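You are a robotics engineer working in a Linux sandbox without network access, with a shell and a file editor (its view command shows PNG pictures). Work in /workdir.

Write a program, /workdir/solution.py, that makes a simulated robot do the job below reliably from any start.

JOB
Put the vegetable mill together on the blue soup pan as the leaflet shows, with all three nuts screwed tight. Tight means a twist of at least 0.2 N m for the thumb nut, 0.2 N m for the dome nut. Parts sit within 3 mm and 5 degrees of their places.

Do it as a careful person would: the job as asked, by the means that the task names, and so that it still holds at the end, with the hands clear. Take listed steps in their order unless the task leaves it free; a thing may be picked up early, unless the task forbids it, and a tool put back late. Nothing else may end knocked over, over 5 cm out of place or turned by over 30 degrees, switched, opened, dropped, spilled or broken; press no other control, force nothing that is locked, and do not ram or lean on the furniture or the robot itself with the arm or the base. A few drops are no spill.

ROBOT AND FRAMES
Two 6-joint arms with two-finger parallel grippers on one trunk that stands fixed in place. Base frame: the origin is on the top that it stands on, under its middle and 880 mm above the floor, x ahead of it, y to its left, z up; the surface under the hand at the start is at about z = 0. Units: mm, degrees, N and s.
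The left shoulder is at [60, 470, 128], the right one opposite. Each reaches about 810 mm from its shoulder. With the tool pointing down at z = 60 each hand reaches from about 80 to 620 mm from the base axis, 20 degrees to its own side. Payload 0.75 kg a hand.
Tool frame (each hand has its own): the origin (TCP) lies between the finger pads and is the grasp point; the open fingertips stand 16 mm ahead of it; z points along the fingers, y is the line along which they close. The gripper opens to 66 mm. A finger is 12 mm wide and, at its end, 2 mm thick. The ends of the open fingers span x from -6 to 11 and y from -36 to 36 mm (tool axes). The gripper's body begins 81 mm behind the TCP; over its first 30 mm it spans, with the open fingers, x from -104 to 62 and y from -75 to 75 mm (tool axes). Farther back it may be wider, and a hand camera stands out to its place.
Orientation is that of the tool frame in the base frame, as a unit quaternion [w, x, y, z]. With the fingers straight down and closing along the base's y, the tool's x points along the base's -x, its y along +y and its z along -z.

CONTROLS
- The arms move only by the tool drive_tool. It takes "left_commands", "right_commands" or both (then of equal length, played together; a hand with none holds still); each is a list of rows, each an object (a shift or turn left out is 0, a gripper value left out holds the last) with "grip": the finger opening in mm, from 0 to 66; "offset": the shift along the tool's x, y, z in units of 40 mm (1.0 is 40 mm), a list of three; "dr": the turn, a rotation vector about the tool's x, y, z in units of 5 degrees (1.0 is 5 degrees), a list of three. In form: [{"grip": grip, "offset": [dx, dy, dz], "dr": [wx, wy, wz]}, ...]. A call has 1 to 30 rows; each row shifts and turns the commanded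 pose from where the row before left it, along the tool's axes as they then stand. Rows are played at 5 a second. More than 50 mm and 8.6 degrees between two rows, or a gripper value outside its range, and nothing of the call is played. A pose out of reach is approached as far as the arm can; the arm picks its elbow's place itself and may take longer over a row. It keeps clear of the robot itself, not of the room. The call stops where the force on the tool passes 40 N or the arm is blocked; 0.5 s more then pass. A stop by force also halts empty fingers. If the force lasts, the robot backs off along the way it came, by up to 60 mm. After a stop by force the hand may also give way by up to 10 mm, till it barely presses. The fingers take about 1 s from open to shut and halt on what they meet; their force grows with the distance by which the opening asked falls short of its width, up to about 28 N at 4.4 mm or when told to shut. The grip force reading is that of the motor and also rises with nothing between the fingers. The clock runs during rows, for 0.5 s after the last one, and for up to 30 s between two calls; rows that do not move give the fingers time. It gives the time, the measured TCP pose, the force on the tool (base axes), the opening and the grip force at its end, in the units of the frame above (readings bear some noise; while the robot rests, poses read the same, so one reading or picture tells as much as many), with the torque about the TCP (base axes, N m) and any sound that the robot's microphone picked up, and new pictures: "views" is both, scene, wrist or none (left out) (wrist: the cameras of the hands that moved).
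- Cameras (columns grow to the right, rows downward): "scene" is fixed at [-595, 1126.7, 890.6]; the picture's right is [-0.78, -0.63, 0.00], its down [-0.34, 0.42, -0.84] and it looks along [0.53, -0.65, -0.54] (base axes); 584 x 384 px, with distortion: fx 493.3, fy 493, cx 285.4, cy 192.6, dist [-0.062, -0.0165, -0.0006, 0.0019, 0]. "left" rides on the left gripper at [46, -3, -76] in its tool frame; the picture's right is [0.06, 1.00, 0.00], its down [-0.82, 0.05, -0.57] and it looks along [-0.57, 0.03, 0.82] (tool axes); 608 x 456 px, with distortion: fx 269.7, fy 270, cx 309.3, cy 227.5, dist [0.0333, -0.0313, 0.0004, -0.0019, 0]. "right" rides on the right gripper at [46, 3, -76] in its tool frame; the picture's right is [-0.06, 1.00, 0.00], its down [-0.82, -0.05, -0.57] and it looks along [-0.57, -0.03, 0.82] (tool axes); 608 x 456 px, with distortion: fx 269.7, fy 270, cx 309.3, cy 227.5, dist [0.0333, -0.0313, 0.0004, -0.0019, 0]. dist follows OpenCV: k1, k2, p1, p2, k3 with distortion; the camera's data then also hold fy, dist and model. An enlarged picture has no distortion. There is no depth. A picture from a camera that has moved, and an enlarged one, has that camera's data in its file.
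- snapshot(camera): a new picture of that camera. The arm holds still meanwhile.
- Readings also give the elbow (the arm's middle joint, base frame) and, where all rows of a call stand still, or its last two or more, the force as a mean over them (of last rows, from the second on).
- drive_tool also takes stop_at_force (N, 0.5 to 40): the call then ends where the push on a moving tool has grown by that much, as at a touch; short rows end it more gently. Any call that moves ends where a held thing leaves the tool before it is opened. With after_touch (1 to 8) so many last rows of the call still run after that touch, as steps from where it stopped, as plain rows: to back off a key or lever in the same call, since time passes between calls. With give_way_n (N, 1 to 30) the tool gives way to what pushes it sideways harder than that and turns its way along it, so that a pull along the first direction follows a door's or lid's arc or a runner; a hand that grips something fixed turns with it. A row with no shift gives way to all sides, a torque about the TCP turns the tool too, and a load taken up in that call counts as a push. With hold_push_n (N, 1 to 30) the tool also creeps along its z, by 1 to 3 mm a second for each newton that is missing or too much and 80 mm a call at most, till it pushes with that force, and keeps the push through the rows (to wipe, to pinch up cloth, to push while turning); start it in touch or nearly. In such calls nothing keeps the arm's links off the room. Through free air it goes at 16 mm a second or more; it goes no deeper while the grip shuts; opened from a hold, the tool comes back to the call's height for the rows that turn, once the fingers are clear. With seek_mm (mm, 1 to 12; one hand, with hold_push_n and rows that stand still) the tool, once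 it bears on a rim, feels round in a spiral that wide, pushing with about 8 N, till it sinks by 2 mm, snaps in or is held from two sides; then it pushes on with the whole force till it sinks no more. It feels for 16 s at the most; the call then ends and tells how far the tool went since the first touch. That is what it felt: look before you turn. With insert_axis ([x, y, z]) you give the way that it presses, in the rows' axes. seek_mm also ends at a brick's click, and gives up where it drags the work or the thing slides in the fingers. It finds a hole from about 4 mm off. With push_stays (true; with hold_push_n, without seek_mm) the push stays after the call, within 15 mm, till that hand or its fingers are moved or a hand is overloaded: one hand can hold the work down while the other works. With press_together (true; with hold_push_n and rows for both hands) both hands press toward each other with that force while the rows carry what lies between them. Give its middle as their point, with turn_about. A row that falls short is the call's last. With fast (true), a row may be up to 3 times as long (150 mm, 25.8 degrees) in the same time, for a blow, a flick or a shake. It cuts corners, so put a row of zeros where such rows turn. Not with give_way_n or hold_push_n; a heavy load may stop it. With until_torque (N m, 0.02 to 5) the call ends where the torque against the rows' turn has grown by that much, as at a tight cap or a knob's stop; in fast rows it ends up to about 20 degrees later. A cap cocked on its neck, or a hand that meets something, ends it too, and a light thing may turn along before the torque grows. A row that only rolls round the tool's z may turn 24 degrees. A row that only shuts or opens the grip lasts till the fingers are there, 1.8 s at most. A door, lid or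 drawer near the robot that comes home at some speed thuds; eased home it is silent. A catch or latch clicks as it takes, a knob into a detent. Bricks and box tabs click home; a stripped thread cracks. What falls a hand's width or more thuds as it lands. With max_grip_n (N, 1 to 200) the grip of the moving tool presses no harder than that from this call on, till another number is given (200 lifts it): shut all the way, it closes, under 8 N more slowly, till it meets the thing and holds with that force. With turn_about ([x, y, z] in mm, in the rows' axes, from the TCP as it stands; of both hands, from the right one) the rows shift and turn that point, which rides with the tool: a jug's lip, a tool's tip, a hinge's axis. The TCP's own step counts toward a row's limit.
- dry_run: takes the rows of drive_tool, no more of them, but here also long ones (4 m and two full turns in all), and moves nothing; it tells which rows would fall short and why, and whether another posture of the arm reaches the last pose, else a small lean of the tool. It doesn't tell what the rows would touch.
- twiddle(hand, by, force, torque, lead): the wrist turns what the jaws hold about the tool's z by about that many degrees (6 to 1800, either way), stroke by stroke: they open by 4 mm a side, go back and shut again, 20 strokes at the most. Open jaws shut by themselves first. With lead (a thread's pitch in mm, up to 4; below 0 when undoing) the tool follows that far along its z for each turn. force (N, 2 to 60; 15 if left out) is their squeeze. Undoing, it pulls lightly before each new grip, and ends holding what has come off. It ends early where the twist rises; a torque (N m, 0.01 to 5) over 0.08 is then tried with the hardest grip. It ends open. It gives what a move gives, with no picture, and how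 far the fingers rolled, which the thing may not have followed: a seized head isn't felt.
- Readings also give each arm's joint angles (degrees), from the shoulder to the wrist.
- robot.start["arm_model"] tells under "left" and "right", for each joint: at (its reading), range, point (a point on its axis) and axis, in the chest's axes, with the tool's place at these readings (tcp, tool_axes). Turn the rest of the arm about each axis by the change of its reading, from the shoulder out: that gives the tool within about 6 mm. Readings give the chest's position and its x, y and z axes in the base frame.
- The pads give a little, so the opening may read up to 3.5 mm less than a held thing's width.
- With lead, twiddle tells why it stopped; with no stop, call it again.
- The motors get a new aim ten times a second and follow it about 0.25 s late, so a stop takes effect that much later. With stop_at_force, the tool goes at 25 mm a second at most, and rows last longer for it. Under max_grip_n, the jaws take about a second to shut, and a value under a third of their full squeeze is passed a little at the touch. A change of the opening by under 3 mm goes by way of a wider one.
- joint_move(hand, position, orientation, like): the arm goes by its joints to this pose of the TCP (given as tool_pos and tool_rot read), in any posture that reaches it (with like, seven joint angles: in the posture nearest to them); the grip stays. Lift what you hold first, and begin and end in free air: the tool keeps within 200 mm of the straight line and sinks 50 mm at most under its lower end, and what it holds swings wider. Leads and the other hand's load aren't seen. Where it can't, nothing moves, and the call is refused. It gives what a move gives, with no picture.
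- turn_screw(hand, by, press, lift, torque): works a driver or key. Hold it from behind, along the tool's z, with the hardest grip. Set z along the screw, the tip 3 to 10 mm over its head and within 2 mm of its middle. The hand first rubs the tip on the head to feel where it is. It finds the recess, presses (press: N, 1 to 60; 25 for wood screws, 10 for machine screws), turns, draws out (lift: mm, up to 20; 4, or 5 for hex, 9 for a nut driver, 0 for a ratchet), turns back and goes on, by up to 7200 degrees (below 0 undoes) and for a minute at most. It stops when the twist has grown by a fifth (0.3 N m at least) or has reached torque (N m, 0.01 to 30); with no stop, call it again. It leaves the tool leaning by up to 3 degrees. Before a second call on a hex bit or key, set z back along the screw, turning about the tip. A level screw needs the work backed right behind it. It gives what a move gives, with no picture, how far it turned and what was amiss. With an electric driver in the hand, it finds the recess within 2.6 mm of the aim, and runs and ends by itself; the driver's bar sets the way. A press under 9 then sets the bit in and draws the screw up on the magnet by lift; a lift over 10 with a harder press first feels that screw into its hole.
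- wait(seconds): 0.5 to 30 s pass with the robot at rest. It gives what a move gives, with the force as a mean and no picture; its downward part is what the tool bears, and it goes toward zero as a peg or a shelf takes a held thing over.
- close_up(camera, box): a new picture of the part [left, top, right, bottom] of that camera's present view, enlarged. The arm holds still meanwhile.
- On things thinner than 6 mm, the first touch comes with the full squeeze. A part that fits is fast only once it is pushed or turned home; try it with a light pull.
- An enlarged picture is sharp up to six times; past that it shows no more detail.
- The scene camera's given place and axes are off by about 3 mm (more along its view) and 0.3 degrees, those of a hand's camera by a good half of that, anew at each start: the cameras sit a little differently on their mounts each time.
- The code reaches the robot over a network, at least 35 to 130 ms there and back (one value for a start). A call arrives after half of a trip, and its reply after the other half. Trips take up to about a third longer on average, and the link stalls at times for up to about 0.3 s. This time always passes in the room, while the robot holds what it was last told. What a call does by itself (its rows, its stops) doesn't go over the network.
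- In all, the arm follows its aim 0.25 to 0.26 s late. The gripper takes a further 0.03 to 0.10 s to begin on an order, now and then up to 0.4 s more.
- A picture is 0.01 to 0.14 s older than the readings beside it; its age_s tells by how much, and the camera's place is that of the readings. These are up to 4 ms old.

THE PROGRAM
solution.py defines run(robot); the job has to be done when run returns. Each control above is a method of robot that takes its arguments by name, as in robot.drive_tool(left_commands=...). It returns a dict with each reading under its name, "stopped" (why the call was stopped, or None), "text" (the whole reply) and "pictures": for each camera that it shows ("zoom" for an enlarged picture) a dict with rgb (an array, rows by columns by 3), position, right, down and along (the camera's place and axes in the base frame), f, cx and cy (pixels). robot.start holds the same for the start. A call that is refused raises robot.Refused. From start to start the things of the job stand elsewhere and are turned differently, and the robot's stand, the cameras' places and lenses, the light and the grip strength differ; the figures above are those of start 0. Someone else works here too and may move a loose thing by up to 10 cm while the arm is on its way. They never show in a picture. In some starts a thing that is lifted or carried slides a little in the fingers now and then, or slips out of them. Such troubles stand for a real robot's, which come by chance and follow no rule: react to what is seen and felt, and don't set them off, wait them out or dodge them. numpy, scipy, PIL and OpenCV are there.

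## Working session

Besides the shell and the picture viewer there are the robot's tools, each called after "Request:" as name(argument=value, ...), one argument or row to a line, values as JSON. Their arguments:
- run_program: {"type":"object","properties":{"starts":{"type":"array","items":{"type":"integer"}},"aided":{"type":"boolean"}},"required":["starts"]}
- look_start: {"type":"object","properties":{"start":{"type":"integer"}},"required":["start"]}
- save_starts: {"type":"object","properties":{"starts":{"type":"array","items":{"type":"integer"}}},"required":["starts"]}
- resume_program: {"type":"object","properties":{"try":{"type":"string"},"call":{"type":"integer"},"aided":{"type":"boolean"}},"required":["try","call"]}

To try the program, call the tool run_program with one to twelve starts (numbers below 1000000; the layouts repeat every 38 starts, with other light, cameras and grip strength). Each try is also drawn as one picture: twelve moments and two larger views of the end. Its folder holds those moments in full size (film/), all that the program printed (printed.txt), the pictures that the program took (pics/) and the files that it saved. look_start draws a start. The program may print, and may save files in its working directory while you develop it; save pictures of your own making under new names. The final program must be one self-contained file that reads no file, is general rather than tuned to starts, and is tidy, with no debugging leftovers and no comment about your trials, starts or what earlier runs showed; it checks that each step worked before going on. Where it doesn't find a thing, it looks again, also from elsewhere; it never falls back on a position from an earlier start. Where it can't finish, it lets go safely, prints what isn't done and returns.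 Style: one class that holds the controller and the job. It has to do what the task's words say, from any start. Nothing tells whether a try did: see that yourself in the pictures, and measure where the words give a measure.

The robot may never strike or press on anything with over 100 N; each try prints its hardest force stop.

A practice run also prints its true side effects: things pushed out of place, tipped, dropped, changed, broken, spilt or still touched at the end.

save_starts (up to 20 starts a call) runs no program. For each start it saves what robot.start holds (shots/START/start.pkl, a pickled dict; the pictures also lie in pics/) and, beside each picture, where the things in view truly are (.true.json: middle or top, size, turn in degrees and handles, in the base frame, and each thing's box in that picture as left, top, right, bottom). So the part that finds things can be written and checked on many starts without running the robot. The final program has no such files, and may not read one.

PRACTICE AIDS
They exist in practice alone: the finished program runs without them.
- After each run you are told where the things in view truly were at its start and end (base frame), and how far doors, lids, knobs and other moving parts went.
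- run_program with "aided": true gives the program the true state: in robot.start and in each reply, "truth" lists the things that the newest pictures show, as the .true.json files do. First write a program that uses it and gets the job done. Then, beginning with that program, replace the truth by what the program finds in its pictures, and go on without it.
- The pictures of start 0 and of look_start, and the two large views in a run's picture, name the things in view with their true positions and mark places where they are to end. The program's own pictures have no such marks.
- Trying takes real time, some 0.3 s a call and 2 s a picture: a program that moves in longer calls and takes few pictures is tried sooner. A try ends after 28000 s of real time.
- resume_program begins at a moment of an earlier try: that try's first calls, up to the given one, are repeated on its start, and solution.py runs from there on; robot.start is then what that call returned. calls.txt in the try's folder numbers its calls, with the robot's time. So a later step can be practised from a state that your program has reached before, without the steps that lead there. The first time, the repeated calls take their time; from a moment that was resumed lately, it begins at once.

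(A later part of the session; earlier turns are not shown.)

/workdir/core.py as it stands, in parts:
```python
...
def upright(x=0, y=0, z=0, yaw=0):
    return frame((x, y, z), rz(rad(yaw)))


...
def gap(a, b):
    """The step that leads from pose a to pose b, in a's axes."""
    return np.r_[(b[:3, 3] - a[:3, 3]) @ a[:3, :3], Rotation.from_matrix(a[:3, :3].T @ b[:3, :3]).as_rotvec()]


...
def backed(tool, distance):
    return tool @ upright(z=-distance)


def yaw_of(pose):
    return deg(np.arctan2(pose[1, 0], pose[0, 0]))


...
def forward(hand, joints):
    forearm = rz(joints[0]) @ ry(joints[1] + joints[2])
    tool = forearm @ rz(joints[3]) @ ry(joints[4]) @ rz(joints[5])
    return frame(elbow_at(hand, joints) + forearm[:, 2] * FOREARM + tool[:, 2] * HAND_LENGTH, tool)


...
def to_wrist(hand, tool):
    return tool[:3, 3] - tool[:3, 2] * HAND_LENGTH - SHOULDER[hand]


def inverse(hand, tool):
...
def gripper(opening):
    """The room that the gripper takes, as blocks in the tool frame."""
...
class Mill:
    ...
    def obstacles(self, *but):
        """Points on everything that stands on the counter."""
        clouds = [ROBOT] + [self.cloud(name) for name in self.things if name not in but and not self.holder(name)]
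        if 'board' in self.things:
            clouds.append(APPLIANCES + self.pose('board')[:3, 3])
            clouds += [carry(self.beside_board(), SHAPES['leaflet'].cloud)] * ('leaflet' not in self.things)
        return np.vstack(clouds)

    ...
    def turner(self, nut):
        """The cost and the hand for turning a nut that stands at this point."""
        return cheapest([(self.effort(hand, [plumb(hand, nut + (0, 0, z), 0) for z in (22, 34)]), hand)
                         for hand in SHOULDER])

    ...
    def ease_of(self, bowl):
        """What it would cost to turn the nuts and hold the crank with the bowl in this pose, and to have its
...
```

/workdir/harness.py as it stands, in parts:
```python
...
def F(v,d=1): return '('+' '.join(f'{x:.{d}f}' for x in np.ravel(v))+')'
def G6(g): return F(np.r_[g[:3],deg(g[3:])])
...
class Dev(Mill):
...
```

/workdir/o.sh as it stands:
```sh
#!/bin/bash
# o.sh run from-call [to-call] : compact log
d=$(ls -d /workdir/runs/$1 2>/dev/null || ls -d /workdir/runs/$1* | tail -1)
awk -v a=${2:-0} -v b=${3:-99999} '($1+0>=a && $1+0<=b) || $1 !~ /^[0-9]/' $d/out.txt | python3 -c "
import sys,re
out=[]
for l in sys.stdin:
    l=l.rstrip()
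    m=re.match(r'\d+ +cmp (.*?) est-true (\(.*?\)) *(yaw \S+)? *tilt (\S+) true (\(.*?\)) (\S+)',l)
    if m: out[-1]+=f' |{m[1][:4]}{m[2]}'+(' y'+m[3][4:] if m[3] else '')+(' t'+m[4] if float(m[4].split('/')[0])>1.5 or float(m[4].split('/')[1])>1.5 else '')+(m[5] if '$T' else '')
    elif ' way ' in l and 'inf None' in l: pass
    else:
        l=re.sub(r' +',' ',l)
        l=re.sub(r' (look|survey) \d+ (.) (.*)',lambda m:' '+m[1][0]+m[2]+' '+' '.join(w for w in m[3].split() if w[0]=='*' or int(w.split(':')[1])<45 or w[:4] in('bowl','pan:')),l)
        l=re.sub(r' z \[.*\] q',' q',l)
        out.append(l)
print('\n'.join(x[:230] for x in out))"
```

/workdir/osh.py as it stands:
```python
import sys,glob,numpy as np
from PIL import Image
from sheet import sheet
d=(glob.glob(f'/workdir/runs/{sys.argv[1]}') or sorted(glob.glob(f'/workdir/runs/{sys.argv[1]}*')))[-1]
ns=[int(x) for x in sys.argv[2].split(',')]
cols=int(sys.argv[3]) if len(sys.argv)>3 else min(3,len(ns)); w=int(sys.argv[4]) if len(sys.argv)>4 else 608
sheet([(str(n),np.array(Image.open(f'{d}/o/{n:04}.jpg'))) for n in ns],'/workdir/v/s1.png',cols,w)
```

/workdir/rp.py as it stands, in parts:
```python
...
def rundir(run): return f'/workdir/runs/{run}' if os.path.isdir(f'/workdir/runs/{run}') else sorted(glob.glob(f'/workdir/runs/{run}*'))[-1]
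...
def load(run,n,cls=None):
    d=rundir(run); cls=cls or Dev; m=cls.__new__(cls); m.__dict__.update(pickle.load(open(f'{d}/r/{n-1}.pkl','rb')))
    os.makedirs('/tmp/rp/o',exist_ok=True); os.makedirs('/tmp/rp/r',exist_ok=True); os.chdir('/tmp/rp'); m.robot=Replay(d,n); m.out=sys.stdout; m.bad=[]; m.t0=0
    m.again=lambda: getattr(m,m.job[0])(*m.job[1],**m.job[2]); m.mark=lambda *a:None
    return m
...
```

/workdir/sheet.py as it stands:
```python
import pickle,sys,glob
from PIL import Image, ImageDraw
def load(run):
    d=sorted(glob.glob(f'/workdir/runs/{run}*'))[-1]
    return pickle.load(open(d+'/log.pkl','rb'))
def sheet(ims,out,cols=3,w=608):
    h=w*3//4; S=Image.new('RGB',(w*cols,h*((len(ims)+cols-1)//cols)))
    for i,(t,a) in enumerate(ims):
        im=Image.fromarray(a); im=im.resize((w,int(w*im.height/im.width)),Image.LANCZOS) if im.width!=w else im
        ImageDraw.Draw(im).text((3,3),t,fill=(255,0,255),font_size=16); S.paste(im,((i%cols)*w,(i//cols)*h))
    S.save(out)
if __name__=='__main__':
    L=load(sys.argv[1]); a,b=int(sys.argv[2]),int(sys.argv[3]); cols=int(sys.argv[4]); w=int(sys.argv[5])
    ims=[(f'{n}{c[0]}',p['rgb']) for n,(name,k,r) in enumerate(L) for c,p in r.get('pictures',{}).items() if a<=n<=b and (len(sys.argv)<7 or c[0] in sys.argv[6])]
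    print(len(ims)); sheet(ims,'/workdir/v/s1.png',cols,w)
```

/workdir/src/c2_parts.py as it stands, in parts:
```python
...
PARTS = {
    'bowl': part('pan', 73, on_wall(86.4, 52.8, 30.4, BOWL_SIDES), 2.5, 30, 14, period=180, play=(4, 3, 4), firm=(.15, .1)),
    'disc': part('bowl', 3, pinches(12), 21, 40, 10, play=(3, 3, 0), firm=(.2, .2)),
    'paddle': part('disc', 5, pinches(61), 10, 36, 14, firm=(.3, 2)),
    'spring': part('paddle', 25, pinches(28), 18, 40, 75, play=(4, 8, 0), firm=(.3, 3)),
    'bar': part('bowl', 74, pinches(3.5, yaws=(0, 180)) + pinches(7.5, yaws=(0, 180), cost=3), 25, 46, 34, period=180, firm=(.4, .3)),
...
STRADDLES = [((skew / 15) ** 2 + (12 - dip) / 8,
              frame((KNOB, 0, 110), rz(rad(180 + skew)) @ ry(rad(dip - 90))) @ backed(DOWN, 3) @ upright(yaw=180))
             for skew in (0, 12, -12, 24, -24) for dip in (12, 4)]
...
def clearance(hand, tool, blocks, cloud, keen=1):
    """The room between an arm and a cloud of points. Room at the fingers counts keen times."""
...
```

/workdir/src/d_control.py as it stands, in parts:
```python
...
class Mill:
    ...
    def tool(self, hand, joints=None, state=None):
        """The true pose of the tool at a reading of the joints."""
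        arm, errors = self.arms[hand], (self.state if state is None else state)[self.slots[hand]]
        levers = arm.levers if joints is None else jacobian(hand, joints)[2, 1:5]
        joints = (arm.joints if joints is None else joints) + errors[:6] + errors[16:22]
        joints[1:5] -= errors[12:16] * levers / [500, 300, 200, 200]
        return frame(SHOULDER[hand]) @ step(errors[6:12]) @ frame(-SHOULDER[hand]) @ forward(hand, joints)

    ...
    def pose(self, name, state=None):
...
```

View /workdir/v/s1.png

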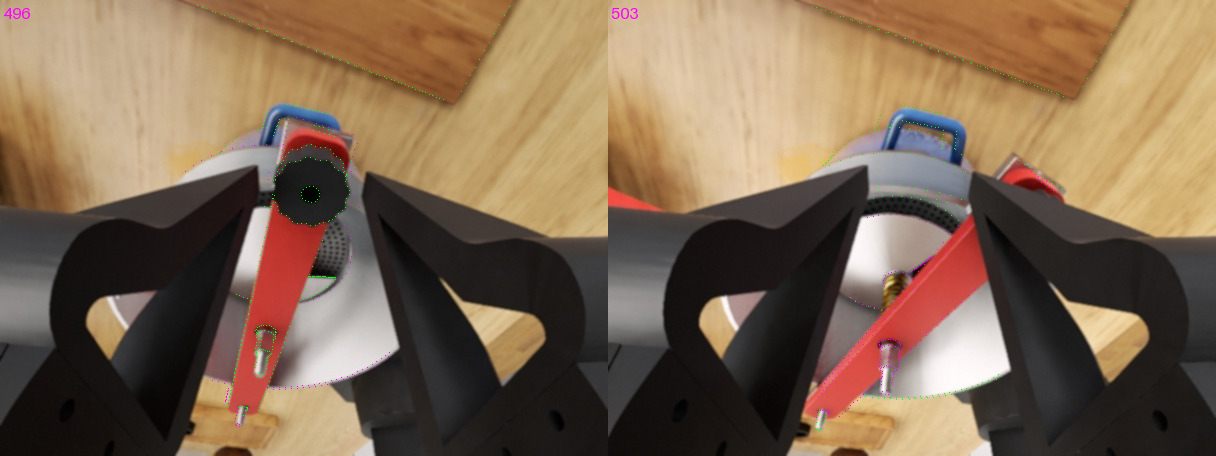

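```bash
cd /workdir; ./o.sh 046_start52 1430 1545 | grep -v "route\|way \|roll 4" | cut -c1-190 | head -50; python3 osh.py 046_start52 1431,1452,1466 3 500 2>&1 | tail -1; ls runs/046_start52/o | awk '$1>"1425" && $1<"1490"' | tr '\n' ' '
```

```text
1430 ll *cran:66 *bowl:68 *dome:66 |dome(-1.8 -0.4 1.0) t2.0/2 |bowl(-0.3 0.5 0.7) y0 |cran(-1.4 1.0 2.5) y0 t1.5/2
1432 settle 2 (-0.0 -0.2 -1.6 0.6 0.1 0.0)
1434 post (3.9 -1.3 -0.9 -0.1 0.1 -0.4) (3.0 -1.0 0.7 0.2 -0.4 -0.2)
1435 closed dome 24.6
1452 ll *cran:62 *dome:66 *bowl:67 |dome(-1.6 0.9 1.0) t1.9/1 |bowl(-0.7 0.3 0.7) y0 |cran(-2.1 0.3 1.2) y-0 t1.6/1
1459 settle 7 (0.8 0.9 1.5 0.3 -0.0 0.4)
1461 post (5.8 -2.6 0.4 0.2 -0.4 -0.6) (-3.5 1.1 -0.4 -0.0 0.4 0.1)
1462 closed dome 0.0
1462 TROUBLE the fingers missed the dome @ ['fasten', 'screw', 'close_on', 'close_on']
1467 STEP fasten dome try 1 clock 1709 cpu 104
1473 ll padd:22 cran:18 *bowl:51 *pan:35
1473 ll *bowl:69 *pan:37 |bowl(-0.4 -1.6 0.7) y-1 |pan(-16.9 12.8 0.2) y5
1477 ll *bowl:64 *pan:12
1477 ll *bowl:70 *pan:31 |bowl(-2.3 -2.0 0.8) y-1 |pan(-16.9 12.8 0.2) y5
1482 lr cran:22 padd:34 *bowl:59 *pan:41
1482 lr *bowl:73 *pan:52 |bowl(11.5 -15.3 0.7) y-4 |pan(-2.4 -0.8 0.3) y0
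1482 SLIDE bowl (13.4 17.0 0.3 -0.0 0.0 -12.6)
1486 ll bowl:15 nut2:14 padd:21 dome:0 *bar:65 |bar(-1.7 -13.8 1.5) y0
1486 TROUBLE the bar has moved @ ['fasten', 'centre_bowl', 'slide', 'slide', 'reach']
1486 STEP fasten dome try 2 clock 1758 cpu 109
1490 ll *bowl:69 *pan:50 nut2:42 dome:37
1490 ll *bowl:81 *pan:46 |bowl(1.8 -6.7 0.8) y-3 |pan(-2.9 -2.2 0.4) y-2
1494 ll *bowl:58 cran:24 nut1:0 padd:35 *pan:60
1494 ll *bowl:76 *pan:59 |bowl(3.1 -4.1 0.8) y-1 |pan(0.4 -2.5 0.2) y-1
1498 ll *bowl:60 padd:30 cran:22 *pan:64
1498 ll *bowl:70 *pan:63 |bowl(2.8 -5.9 0.5) y-1 |pan(1.2 -4.1 0.0) y-1
1498 SLIDE bowl (2.6 3.6 0.4 -0.3 0.1 -8.1)
1501 ll bowl:60 cran:14 nut1:0 *bar:80 nut2:0 |bar(-2.3 -7.8 0.3) y0
1503 ll bowl:67 cran:17 nut1:29 *bar:83 |bar(-2.4 -7.5 -0.2) y0
1505 ll bowl:64 cran:20 nut1:0 *bar:86 |bar(-2.4 -7.0 -0.3) y0
1508 settle 2 (0.3 -0.5 1.4 -0.1 -0.4 0.3)
1509 closed bar 25.0
1510 ll *bowl:76 cran:27 bar:31 |bowl(-1.3 -3.5 0.3) y-0
1512 ll cran:28 *bowl:74 bar:28 leaf:0 |bowl(-1.0 -2.7 0.3) y0
1514 ll *bowl:75 cran:25 bar:29 |bowl(-0.6 -3.1 0.3) y-0
1516 ll *bowl:76 cran:25 bar:28 |bowl(-0.7 -3.1 0.4) y-0
1520 ll cran:17 *bowl:70 bar:0 |bowl(-0.5 -3.0 0.4) y1
1520 SLID bowl (0.3 0.4 0.4 -0.2 0.2 0.5)
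1524 ll *bowl:59 cran:22 *pan:68
1524 ll *bowl:69 *pan:66 |bowl(-0.4 -3.0 0.3) y0 |pan(-1.8 -2.0 -0.0) y-1
1528 ll *bowl:66 padd:26 cran:30 *pan:68
1528 ll *bowl:75 *pan:72 |bowl(-0.3 -2.6 0.4) y0 |pan(-1.5 -2.2 0.1) y-1
1532 ll *bowl:62 cran:26 *pan:67
1532 ll *bowl:71 *pan:65 |bowl(-0.2 -2.3 0.4) y0 |pan(-1.1 -2.2 0.0) y-0
1537 lr *cran:72 bowl:65 pan:74 |cran(-0.5 -1.2 0.8) y-0 t1.7/1
1537 TROUBLE the crank has moved @ ['fasten', 'hold_crank', 'reach']
1537 STEP fasten dome try 3 clock 1830 cpu 124
1542 ll bowl:65 *dome:62 |dome(-0.5 -1.6 0.7)
1544 ll bowl:70 *dome:60 |dome(-0.5 -1.6 0.8)
 bowl (0.7 0.7 -0.4 -0.1 0.2 -0.0)
FileNotFoundError: [Errno 2] No such file or directory: '/workdir/runs/046_start52/o/1431.jpg'
1430.jpg 1452.jpg 1472.jpg 1473.jpg 1476.jpg 1477.jpg 1481.jpg 1482.jpg 1486.jpg 1489.jpg 
```

```bash
cd /workdir; cat > t_mv.py <<'E'
from rp import *
d=rundir(sys.argv[1]); a,b=int(sys.argv[2]),int(sys.argv[3]); f=open(d+'/cmd.pkl','rb')
while True:
    try: hand,n,cmd,q,lag,path,load_,c0,q1,felt,c1=pickle.load(f)
    except EOFError: break
    if a<=n<=b: print(n+1,hand[0],'from',F(forward(hand,q)[:3,3]),'to',F(forward(hand,q1)[:3,3]),'cmd-at',F(forward(hand,path[-1])[:3,3]-forward(hand,q1)[:3,3]),'q',F(deg(q1),0),'lag',F(deg(lag),2),'felt',F(deg(felt),1))
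E
python3 t_mv.py 046_start52 1430 1466 | cut -c1-220; sed -n '1450,1468p' runs/046_start52/calls.txt | tr '\n' ';'; ls runs/046_start52/film; python3 osh.py 046_start52 1452,1472,1473 3 500
```

```text
1431 l from (374.8 244.9 193.2) to (372.8 241.3 191.0) cmd-at (0.6 -3.7 -2.6) q (-37 5 91 1 83 -159) lag (-0.15 -0.37 -0.29 -0.16 0.05 0.15) felt (-0.1 0.6 -0.4 -0.1 0.2 0.0)
1432 l from (372.8 241.3 191.0) to (372.5 240.6 187.2) cmd-at (-1.8 -0.3 -6.0) q (-37 6 91 2 83 -159) lag (-0.15 1.00 -0.52 -0.16 0.28 0.15) felt (0.1 0.5 0.3 -0.0 0.2 0.1)
1433 r from (309.3 210.9 188.4) to (308.1 211.2 189.5) cmd-at (0.0 -3.9 21.1) q (77 45 60 -97 27 -80) lag (0.15 -0.04 0.20 -0.12 -0.00 0.11) felt (0.1 -1.0 0.1 -0.1 0.3 -0.1)
1434 r from (308.1 211.2 189.5) to (308.1 211.3 190.1) cmd-at (2.8 -3.2 12.6) q (77 45 60 -97 27 -79) lag (0.15 -0.91 0.44 -0.16 -0.21 0.15) felt (0.1 0.1 0.3 -0.0 -0.0 -0.0)
1436 l from (372.2 241.0 186.0) to (372.2 241.1 185.9) cmd-at (-2.2 -0.5 -12.4) q (-37 6 91 2 83 -159) lag (-0.09 0.98 0.31 0.05 0.15 0.10) felt (-0.0 1.0 0.5 -0.0 0.2 -0.1)
1449 l from (374.4 243.3 184.6) to (374.0 243.5 184.7) cmd-at (-3.3 -3.2 -3.5) q (-37 6 91 2 83 -111) lag (-0.15 0.88 0.33 -0.09 0.23 -0.15) felt (-0.1 0.7 0.2 -0.2 0.3 0.1)
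1453 l from (368.9 247.1 183.2) to (379.0 240.2 182.8) cmd-at (3.1 -9.2 -0.5) q (-37 7 90 2 84 -160) lag (0.01 0.21 -0.52 -0.16 -0.15 0.15) felt (-0.1 1.0 -0.5 -0.2 -0.3 -0.1)
1454 l from (379.0 240.2 182.8) to (379.7 238.6 184.9) cmd-at (-0.5 -10.3 16.5) q (-37 7 89 2 84 -159) lag (0.15 1.00 -0.52 -0.16 -0.28 -0.15) felt (-0.1 0.5 -0.5 -0.2 -0.3 -0.1)
1455 l from (379.7 238.6 184.9) to (379.2 228.8 193.7) cmd-at (-0.9 -1.1 11.6) q (-37 7 88 0 83 -159) lag (-0.15 -1.00 -0.52 -0.16 -0.28 0.15) felt (-0.1 -1.0 -0.5 -0.1 -0.1 0.0)
1456 l from (379.2 228.8 193.7) to (378.6 239.8 187.0) cmd-at (-1.5 1.5 -4.6) q (-37 6 90 2 83 -159) lag (-0.15 -1.00 -0.52 -0.16 -0.28 0.15) felt (-0.1 0.4 0.3 0.1 0.0 0.1)
1457 l from (378.6 239.8 187.0) to (379.1 237.5 191.8) cmd-at (-0.4 -2.8 -2.6) q (-37 7 89 2 84 -159) lag (0.15 0.99 0.52 0.16 0.28 0.15) felt (-0.1 0.9 -0.3 -0.1 0.2 -0.1)
1458 l from (379.1 237.5 191.8) to (377.9 237.0 186.2) cmd-at (-0.6 0.2 -4.7) q (-37 7 90 1 83 -159) lag (-0.00 1.00 -0.52 -0.16 0.28 -0.08) felt (0.1 0.5 0.3 -0.1 -0.2 -0.1)
1459 l from (377.9 237.0 186.2) to (379.6 238.9 190.3) cmd-at (0.9 -1.1 -1.1) q (-37 7 89 2 84 -159) lag (0.15 0.98 0.52 -0.16 -0.28 0.07) felt (0.0 0.4 -0.4 0.1 0.3 -0.1)
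1460 r from (311.0 209.8 189.8) to (302.7 212.6 188.6) cmd-at (-1.3 -0.2 15.5) q (78 45 60 -95 27 -81) lag (-0.15 0.10 -0.24 0.08 -0.01 -0.10) felt (0.1 0.4 -0.3 -0.0 -0.2 0.0)
1461 r from (302.7 212.6 188.6) to (301.8 213.1 188.8) cmd-at (1.9 -2.9 13.3) q (78 45 60 -95 27 -81) lag (0.15 0.13 -0.49 0.16 -0.26 -0.15) felt (-0.1 -0.8 -0.1 0.1 0.1 0.1)
1464 l from (380.4 240.3 191.2) to (378.6 238.2 235.3) cmd-at (0.6 -2.1 -0.3) q (-37 6 81 2 92 -159) lag (0.15 0.93 -0.40 0.05 0.11 -0.12) felt (-0.1 0.4 -0.4 0.1 0.2 -0.1)
1467 r from (302.4 212.9 188.8) to (273.2 181.9 193.9) cmd-at (-0.6 -7.0 24.9) q (80 36 74 -105 30 -70) lag (-0.04 -0.04 0.12 -0.13 -0.03 0.11) felt (0.0 -1.0 0.2 -0.1 0.3 -0.1)
1450 1691.7 s drive_tool;1451 1692.9 s drive_tool;1452 1693.0 s snapshot;1453 1694.7 s drive_tool;1454 1695.5 s drive_tool;1455 1696.2 s drive_tool;1456 1697.1 s drive_tool;1457 1697.9 s drive_tool;1458 1698.7 s drive_tool;1459 1699.5 s drive_tool;1460 1700.2 s drive_tool;1461 1701.0 s drive_tool;1462 1702.4 s drive_tool;1463 1704.0 s drive_tool;1464 1705.5 s drive_tool;1465 1706.2 s joint_move;1466 1707.6 s drive_tool;1467 1709.0 s drive_tool;1468 1711.1 s drive_tool;00_0s.png
01_58s.png
02_115s.png
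03_192s.png
04_307s.png
05_474s.png
06_762s.png
07_938s.png
08_1155s.png
09_1420s.png
10_1754s.png
11_2087s.png
```

View /workdir/v/s1.png

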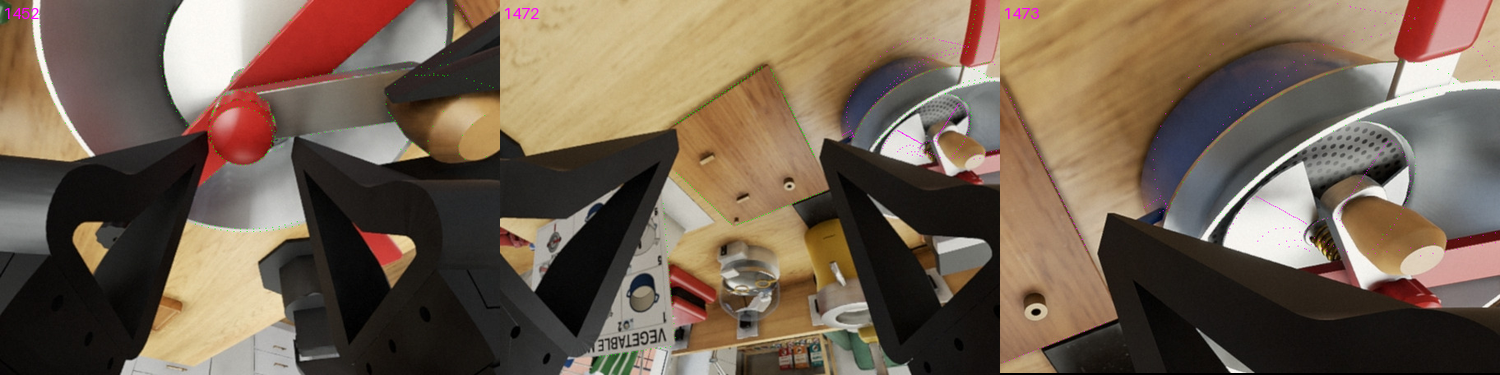

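```bash
cd /workdir; cat > t1.py <<'E'
from rp import *
def ck(run,n):
    m=Dev.__new__(Dev); m.__dict__.update(pickle.load(open(f'{rundir(run)}/ck/{n}.pkl','rb'))); m.out=sys.stdout; return m
if __name__=='__main__':
  m=ck('046_start57',1088); ax=m.pose('paddle')[:3,3]; print(ax,yaw_of(m.pose('crank')),yaw_of(m.pose('bowl')),m.turner(ax+(0,0,95)))
  cloud=m.obstacles('crank'); hand='right'
  print('err',G6(gap(forward(hand,m.arms[hand].joints),m.tool(hand))))
  for yaw in range(-140,-70,10):
    out=[]
    for b,g in STRADDLES[::2]:
        t=upright(*ax,yaw)@g; e=inv(m.tool(hand,inverse(hand,t)))@t
        out.append('L%.0f q%s r%.0f'%(norm(to_wrist(hand,t@e)),F(deg(inverse(hand,t@e))[3:],0),min(clearance(hand,x,gripper(50),cloud,3) for x in(t,backed(t,50)))))
    print(yaw,*out[:3])
  m=ck('046_start57',62); print([ (F(m.pose('pan')[:3,3]), m.ease_of(m.pose('pan')@s)) for s in PARTS['bowl'].seats])
E
python3 t1.py; grep -E "SLID" runs/046_start57/out.txt runs/046_start44/out.txt runs/046_start59/out.txt | head; grep "cmp pan" runs/046_start57/out.txt | sed -n '1p;4p;8p;12p'
```

```text
[333.26374015 330.07247249  80.81835585] -124.28038715179086 88.64163305430012 (np.float64(3.806736293440833e-36), 'left')
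err (2.7 -12.9 -9.9 2.0 -0.3 2.3)
-140 L684 q(-63 47 -115) r62 L636 q(-52 34 -127) r53 L747 q(-70 60 -108) r46
-130 L629 q(-53 35 -126) r42 L604 q(-37 21 -141) r27 L679 q(-64 48 -114) r60
-120 L602 q(-44 20 -134) r27 L596 q(2 10 179) r25 L626 q(-55 37 -124) r30
-110 L595 q(-6 9 -173) r26 L600 q(48 18 131) r12 L602 q(-47 22 -131) r27
-100 L600 q(45 17 135) r10 L618 q(56 34 125) r-14 L596 q(-13 10 -166) r25
-90 L620 q(54 33 126) r-17 L666 q(66 46 114) r-33 L602 q(38 17 142) r8
-80 L671 q(65 44 115) r-31 L731 q(72 57 107) r-31 L626 q(52 32 128) r-18
[('(327.6 327.7 -0.1)', np.float64(4.310113930081679)), ('(327.6 327.7 -0.1)', np.float64(4.310113930081679))]
runs/046_start57/out.txt:40   SLIDE pan (42.0 -9.0 0.0 0.0 0.0 0.0)
runs/046_start57/out.txt:62   SLID pan (-2.2 -0.9 -0.1 0.2 0.0 -1.4)
runs/046_start44/out.txt:52   SLIDE pan (42.3 -7.8 0.1 0.0 0.0 0.0)
runs/046_start44/out.txt:72   SLID pan (-2.1 -1.4 0.0 0.2 0.2 -1.5)
runs/046_start44/out.txt:731   SLIDE bowl (-1.5 1.9 0.1 0.3 0.1 -2.7)
runs/046_start44/out.txt:753   SLID bowl (-0.1 0.3 0.1 0.3 0.1 0.4)
runs/046_start44/out.txt:1243   SLIDE bowl (-0.0 1.4 -0.0 0.3 0.0 -4.8)
runs/046_start44/out.txt:1260   SLID bowl (-0.4 0.5 -0.0 0.3 0.0 0.0)
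runs/046_start59/out.txt:62   SLIDE pan (5.5 42.7 0.1 0.0 0.0 0.0)
runs/046_start59/out.txt:79   SLID pan (0.6 -0.4 0.0 -0.2 0.1 -0.4)
17      cmp pan est-true (-1.2 -16.7 -0.0) yaw -2 tilt 0.1/0 true (333 379 0) -87.0
49      cmp pan est-true (1.0 -7.0 -0.1) yaw -1 tilt 0.1/0 true (333 379 0) -87.0
58      cmp pan est-true (2.3 -8.9 -0.1) yaw -0 tilt 0.2/0 true (327 337 0) -89.0
111      cmp pan est-true (3.2 -7.8 -0.1) yaw -1 tilt 0.2/0 true (326 336 0) -89.0
```

```bash
cd /workdir; for a in "39 230 237" "55 172 182" "44 160 170" "44 518 526" "48 715 723" "55 619 627"; do set -- $a; echo "== $a"; ./o.sh 046_start$1 $2 $3 | grep -E "^[0-9]" | grep -v "route\|way \|STEP" | cut -c1-190; done; echo; ./o.sh 046_start55 229 392 | grep -E "INHAND|SINK|TROUB|settle|\*bar" | cut -c1-170 | head -48
```

```text
== 39 230 237
235 SINK (0.2 0.2 42.1 -0.0 -0.1 -0.2) 59.1/3 56.2/0 55.0/3 51.3/3 49.6/4 48.4/4 44.2/-0 43.3/2 42.8/3
236 ll bowl:62 *spri:64 |spri(0.4 3.0 -0.1)
236 TROUBLE the spring does not go home @ ['install', 'place']
== 55 172 182
175 settle 7 (0.5 -0.4 -5.7 -0.3 -0.0 0.1)
180 SINK (2.0 -1.6 65.1 -0.1 -0.2 0.1) 70.1/3 67.4/3 66.2/2 66.1/4
181 lr bowl:66 *spri:76 |spri(1.3 6.2 -1.5)
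181 TROUBLE the spring does not go home @ ['install', 'place']
== 44 160 170
163 settle 4 (1.0 0.3 0.7 -0.0 -0.2 0.3)
168 SINK (0.2 -0.9 11.6 -0.3 -0.2 0.2) 14.2/2 11.9/4 11.7/14 11.6/19
169 ll bowl:68 *padd:62 disc:36 |padd(-3.9 3.6 2.0) y-0 t0.9/2
169 TROUBLE the paddle does not go home @ ['install', 'place']
170 seated paddle False (-0.1 -2.4 29.1 -0.9 1.0 -0.5)
== 44 518 526
518 ll *bowl:78 *nut2:83
518 ll *nut2:78 *bowl:80 |nut (-3.7 3.6 -0.4) |bowl(-3.6 4.0 0.3) y-0
520 settle 2 (-0.1 0.1 0.2 -0.3 -0.2 -0.1)
524 SINK (0.1 1.0 3.2 -0.3 -0.1 0.1) 4.3/3 3.5/17 3.2/23
525 ll bowl:75 *nut2:83 |nut (-3.8 3.6 -1.7)
525 TROUBLE the nut 2 does not go home @ ['fasten', 'install', 'place']
526 seated nut 2 False (-0.2 -0.7 29.6 -1.1 0.1 0.3)
== 48 715 723
715 settle 1 (1.2 -1.6 -1.6 -0.0 -0.1 0.2)
717 ll *nut2:97 pan:87 *bowl:67
717 ll *nut2:90 *bowl:84 |nut (-5.4 2.3 0.4) |bowl(-5.8 3.6 0.2) y-1
719 settle 2 (0.2 -0.4 -1.5 -0.2 0.3 0.1)
721 SINK (-1.5 0.1 6.7 -0.1 -0.4 0.1) 6.4/2
722 ll bowl:72 *nut2:96 pan:90 |nut (-5.4 2.5 -0.1)
722 TROUBLE the nut 2 does not go home @ ['fasten', 'install', 'place']
723 seated nut 2 False (-0.7 2.8 33.6 -0.6 -0.4 -5.6)
== 55 619 627
619 ll *bowl:74 pan:83 *nut2:89
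619 ll *nut2:82 *bowl:82 |nut (1.8 4.2 -0.1) |bowl(1.5 5.0 0.3) y-1
621 settle 2 (0.1 0.5 -0.5 0.1 0.2 -0.0)
625 SINK (0.7 0.8 4.6 -0.2 -0.3 0.0) 4.8/4 4.6/6 4.5/13
626 ll bowl:74 pan:81 *nut2:89 |nut (1.9 4.1 -0.0)
626 TROUBLE the nut 2 does not go home @ ['fasten', 'install', 'place']
627 seated nut 2 False (1.0 0.5 27.8 0.4 -0.1 0.2)

232 lr *bar:75 |bar(0.3 3.8 -0.1) y-0
234 lr *bar:67 |bar(0.3 3.8 -0.0) y-0
236 lr *bar:70 |bar(0.3 3.7 -0.0) y-0
239 settle 2 (-0.8 0.4 1.0 0.2 -0.2 -0.2)
242 lr *bar:75 |bar(0.9 4.6 2.1) y0 t2.1/1
242 INHAND bar (1.5 -0.1 -0.7 -2.1 0.6 0.1)
244 lr *bowl:64 *bar:64 |bar(0.5 7.1 2.7) y-0 t1.9/3 |bowl(0.3 5.1 0.2) y0
246 settle 2 (0.7 -0.7 0.6 0.1 -0.1 -0.2)
248 lr *bowl:64 *bar:64
248 lr *bar:65 *bowl:77 |bar(-0.1 7.5 1.1) y0 |bowl(0.4 5.1 0.2) y0
250 settle 2 (0.4 -0.4 -0.3 0.0 -0.3 0.3)
257 SINK (-1.1 0.8 24.2 -0.3 -0.2 -0.4) 34.6/-0 27.9/1 27.1/3 26.0/1 25.6/2 24.6/2
258 lr bowl:65 *bar:66 |bar(0.3 8.2 -0.9) y-0
258 TROUBLE the bar does not go home @ ['install', 'place']
261 lr *bowl:63 *bar:67 |bar(0.3 9.1 1.4) y-0 |bowl(0.4 5.2 0.2) y0
262 settle 1 (-0.9 -0.2 1.8 -0.2 0.2 0.1)
264 lr *bowl:60 *bar:64
264 lr *bar:63 *bowl:75 |bar(-0.1 9.2 -0.1) y-0 |bowl(0.4 5.3 0.2) y0
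265 settle 1 (0.2 -0.6 0.7 -0.2 -0.1 0.0)
274 SINK (-0.2 0.6 17.9 0.2 0.2 -0.0) 33.2/1 27.8/2 26.1/2 23.3/2 19.1/2 18.6/3 19.4/-4 18.2/2
275 lr bowl:62 *bar:67 |bar(0.8 9.0 0.5) y-1
275 TROUBLE the bar does not go home @ ['install', 'place']
278 lr *bowl:63 *bar:66 |bar(-0.1 8.9 0.0) y-1 t0.7/2 |bowl(0.6 5.1 0.2) y1
279 settle 1 (-1.6 -0.5 0.4 -0.1 0.4 -0.2)
281 lr *bowl:64 *bar:68
281 lr *bar:60 *bowl:68 |bar(0.0 8.9 0.8) y-1 t0.3/3 |bowl(0.5 5.2 0.2) y1
288 settle 7 (-0.3 1.2 -2.8 0.1 0.4 -0.2)
296 SINK (-0.6 -0.2 19.1 -0.0 0.1 -0.1) 29.3/2 26.8/3 24.7/2 20.4/1 20.0/2 19.0/1 19.0/3
297 lr bowl:62 *bar:69 |bar(-0.2 8.8 -0.6) y0 t0.7/2
297 TROUBLE the bar does not go home @ ['install', 'place']
300 lr *bowl:61 *bar:69 |bar(0.0 9.2 0.3) y-1 t0.5/3 |bowl(0.1 5.4 0.2) y0
301 settle 1 (0.5 0.0 1.7 0.2 0.2 -0.2)
303 lr *bowl:62 *bar:65
303 lr *bar:63 *bowl:75 |bar(0.3 9.5 0.5) y0 t0.3/3 |bowl(0.2 5.3 0.2) y0
305 settle 2 (0.7 -0.1 0.7 -0.0 -0.1 0.1)
315 SINK (-0.3 -0.2 19.0 0.1 0.2 -0.3) 34.2/2 33.9/2 26.3/0 26.1/2 24.2/2 23.7/1 21.5/2 18.9/4 18.9/4
316 lr bowl:61 *bar:69 |bar(0.3 9.4 0.3) y0 t0.7/3
316 TROUBLE the bar does not go home @ ['install', 'place']
319 lr *bowl:62 *bar:65 |bar(0.0 9.5 1.4) y-1 t0.5/3 |bowl(0.4 5.6 0.2) y1
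321 settle 2 (-0.8 -0.4 -0.9 -0.4 0.0 -0.1)
323 lr *bowl:63 *bar:66
323 lr *bar:66 *bowl:80 |bar(0.4 8.6 -0.3) y-0 t0.2/3 |bowl(0.4 5.5 0.2) y1
324 settle 1 (-0.4 0.5 1.3 0.2 -0.2 0.3)
334 SINK (-0.5 -0.1 18.9 0.4 -0.1 -0.2) 31.1/2 31.4/2 28.0/2 25.2/1 24.9/0 23.0/2 19.8/2 19.0/4 18.9/7
335 lr bowl:66 *bar:69 |bar(-0.0 9.3 0.4) y0 t1.1/2
335 TROUBLE the bar does not go home @ ['install', 'place']
338 lr *bowl:62 *bar:67 |bar(0.4 9.2 0.1) y-1 t0.2/3 |bowl(0.6 5.2 0.2) y1
339 settle 1 (-0.1 -0.8 -1.0 0.0 0.1 0.2)
```

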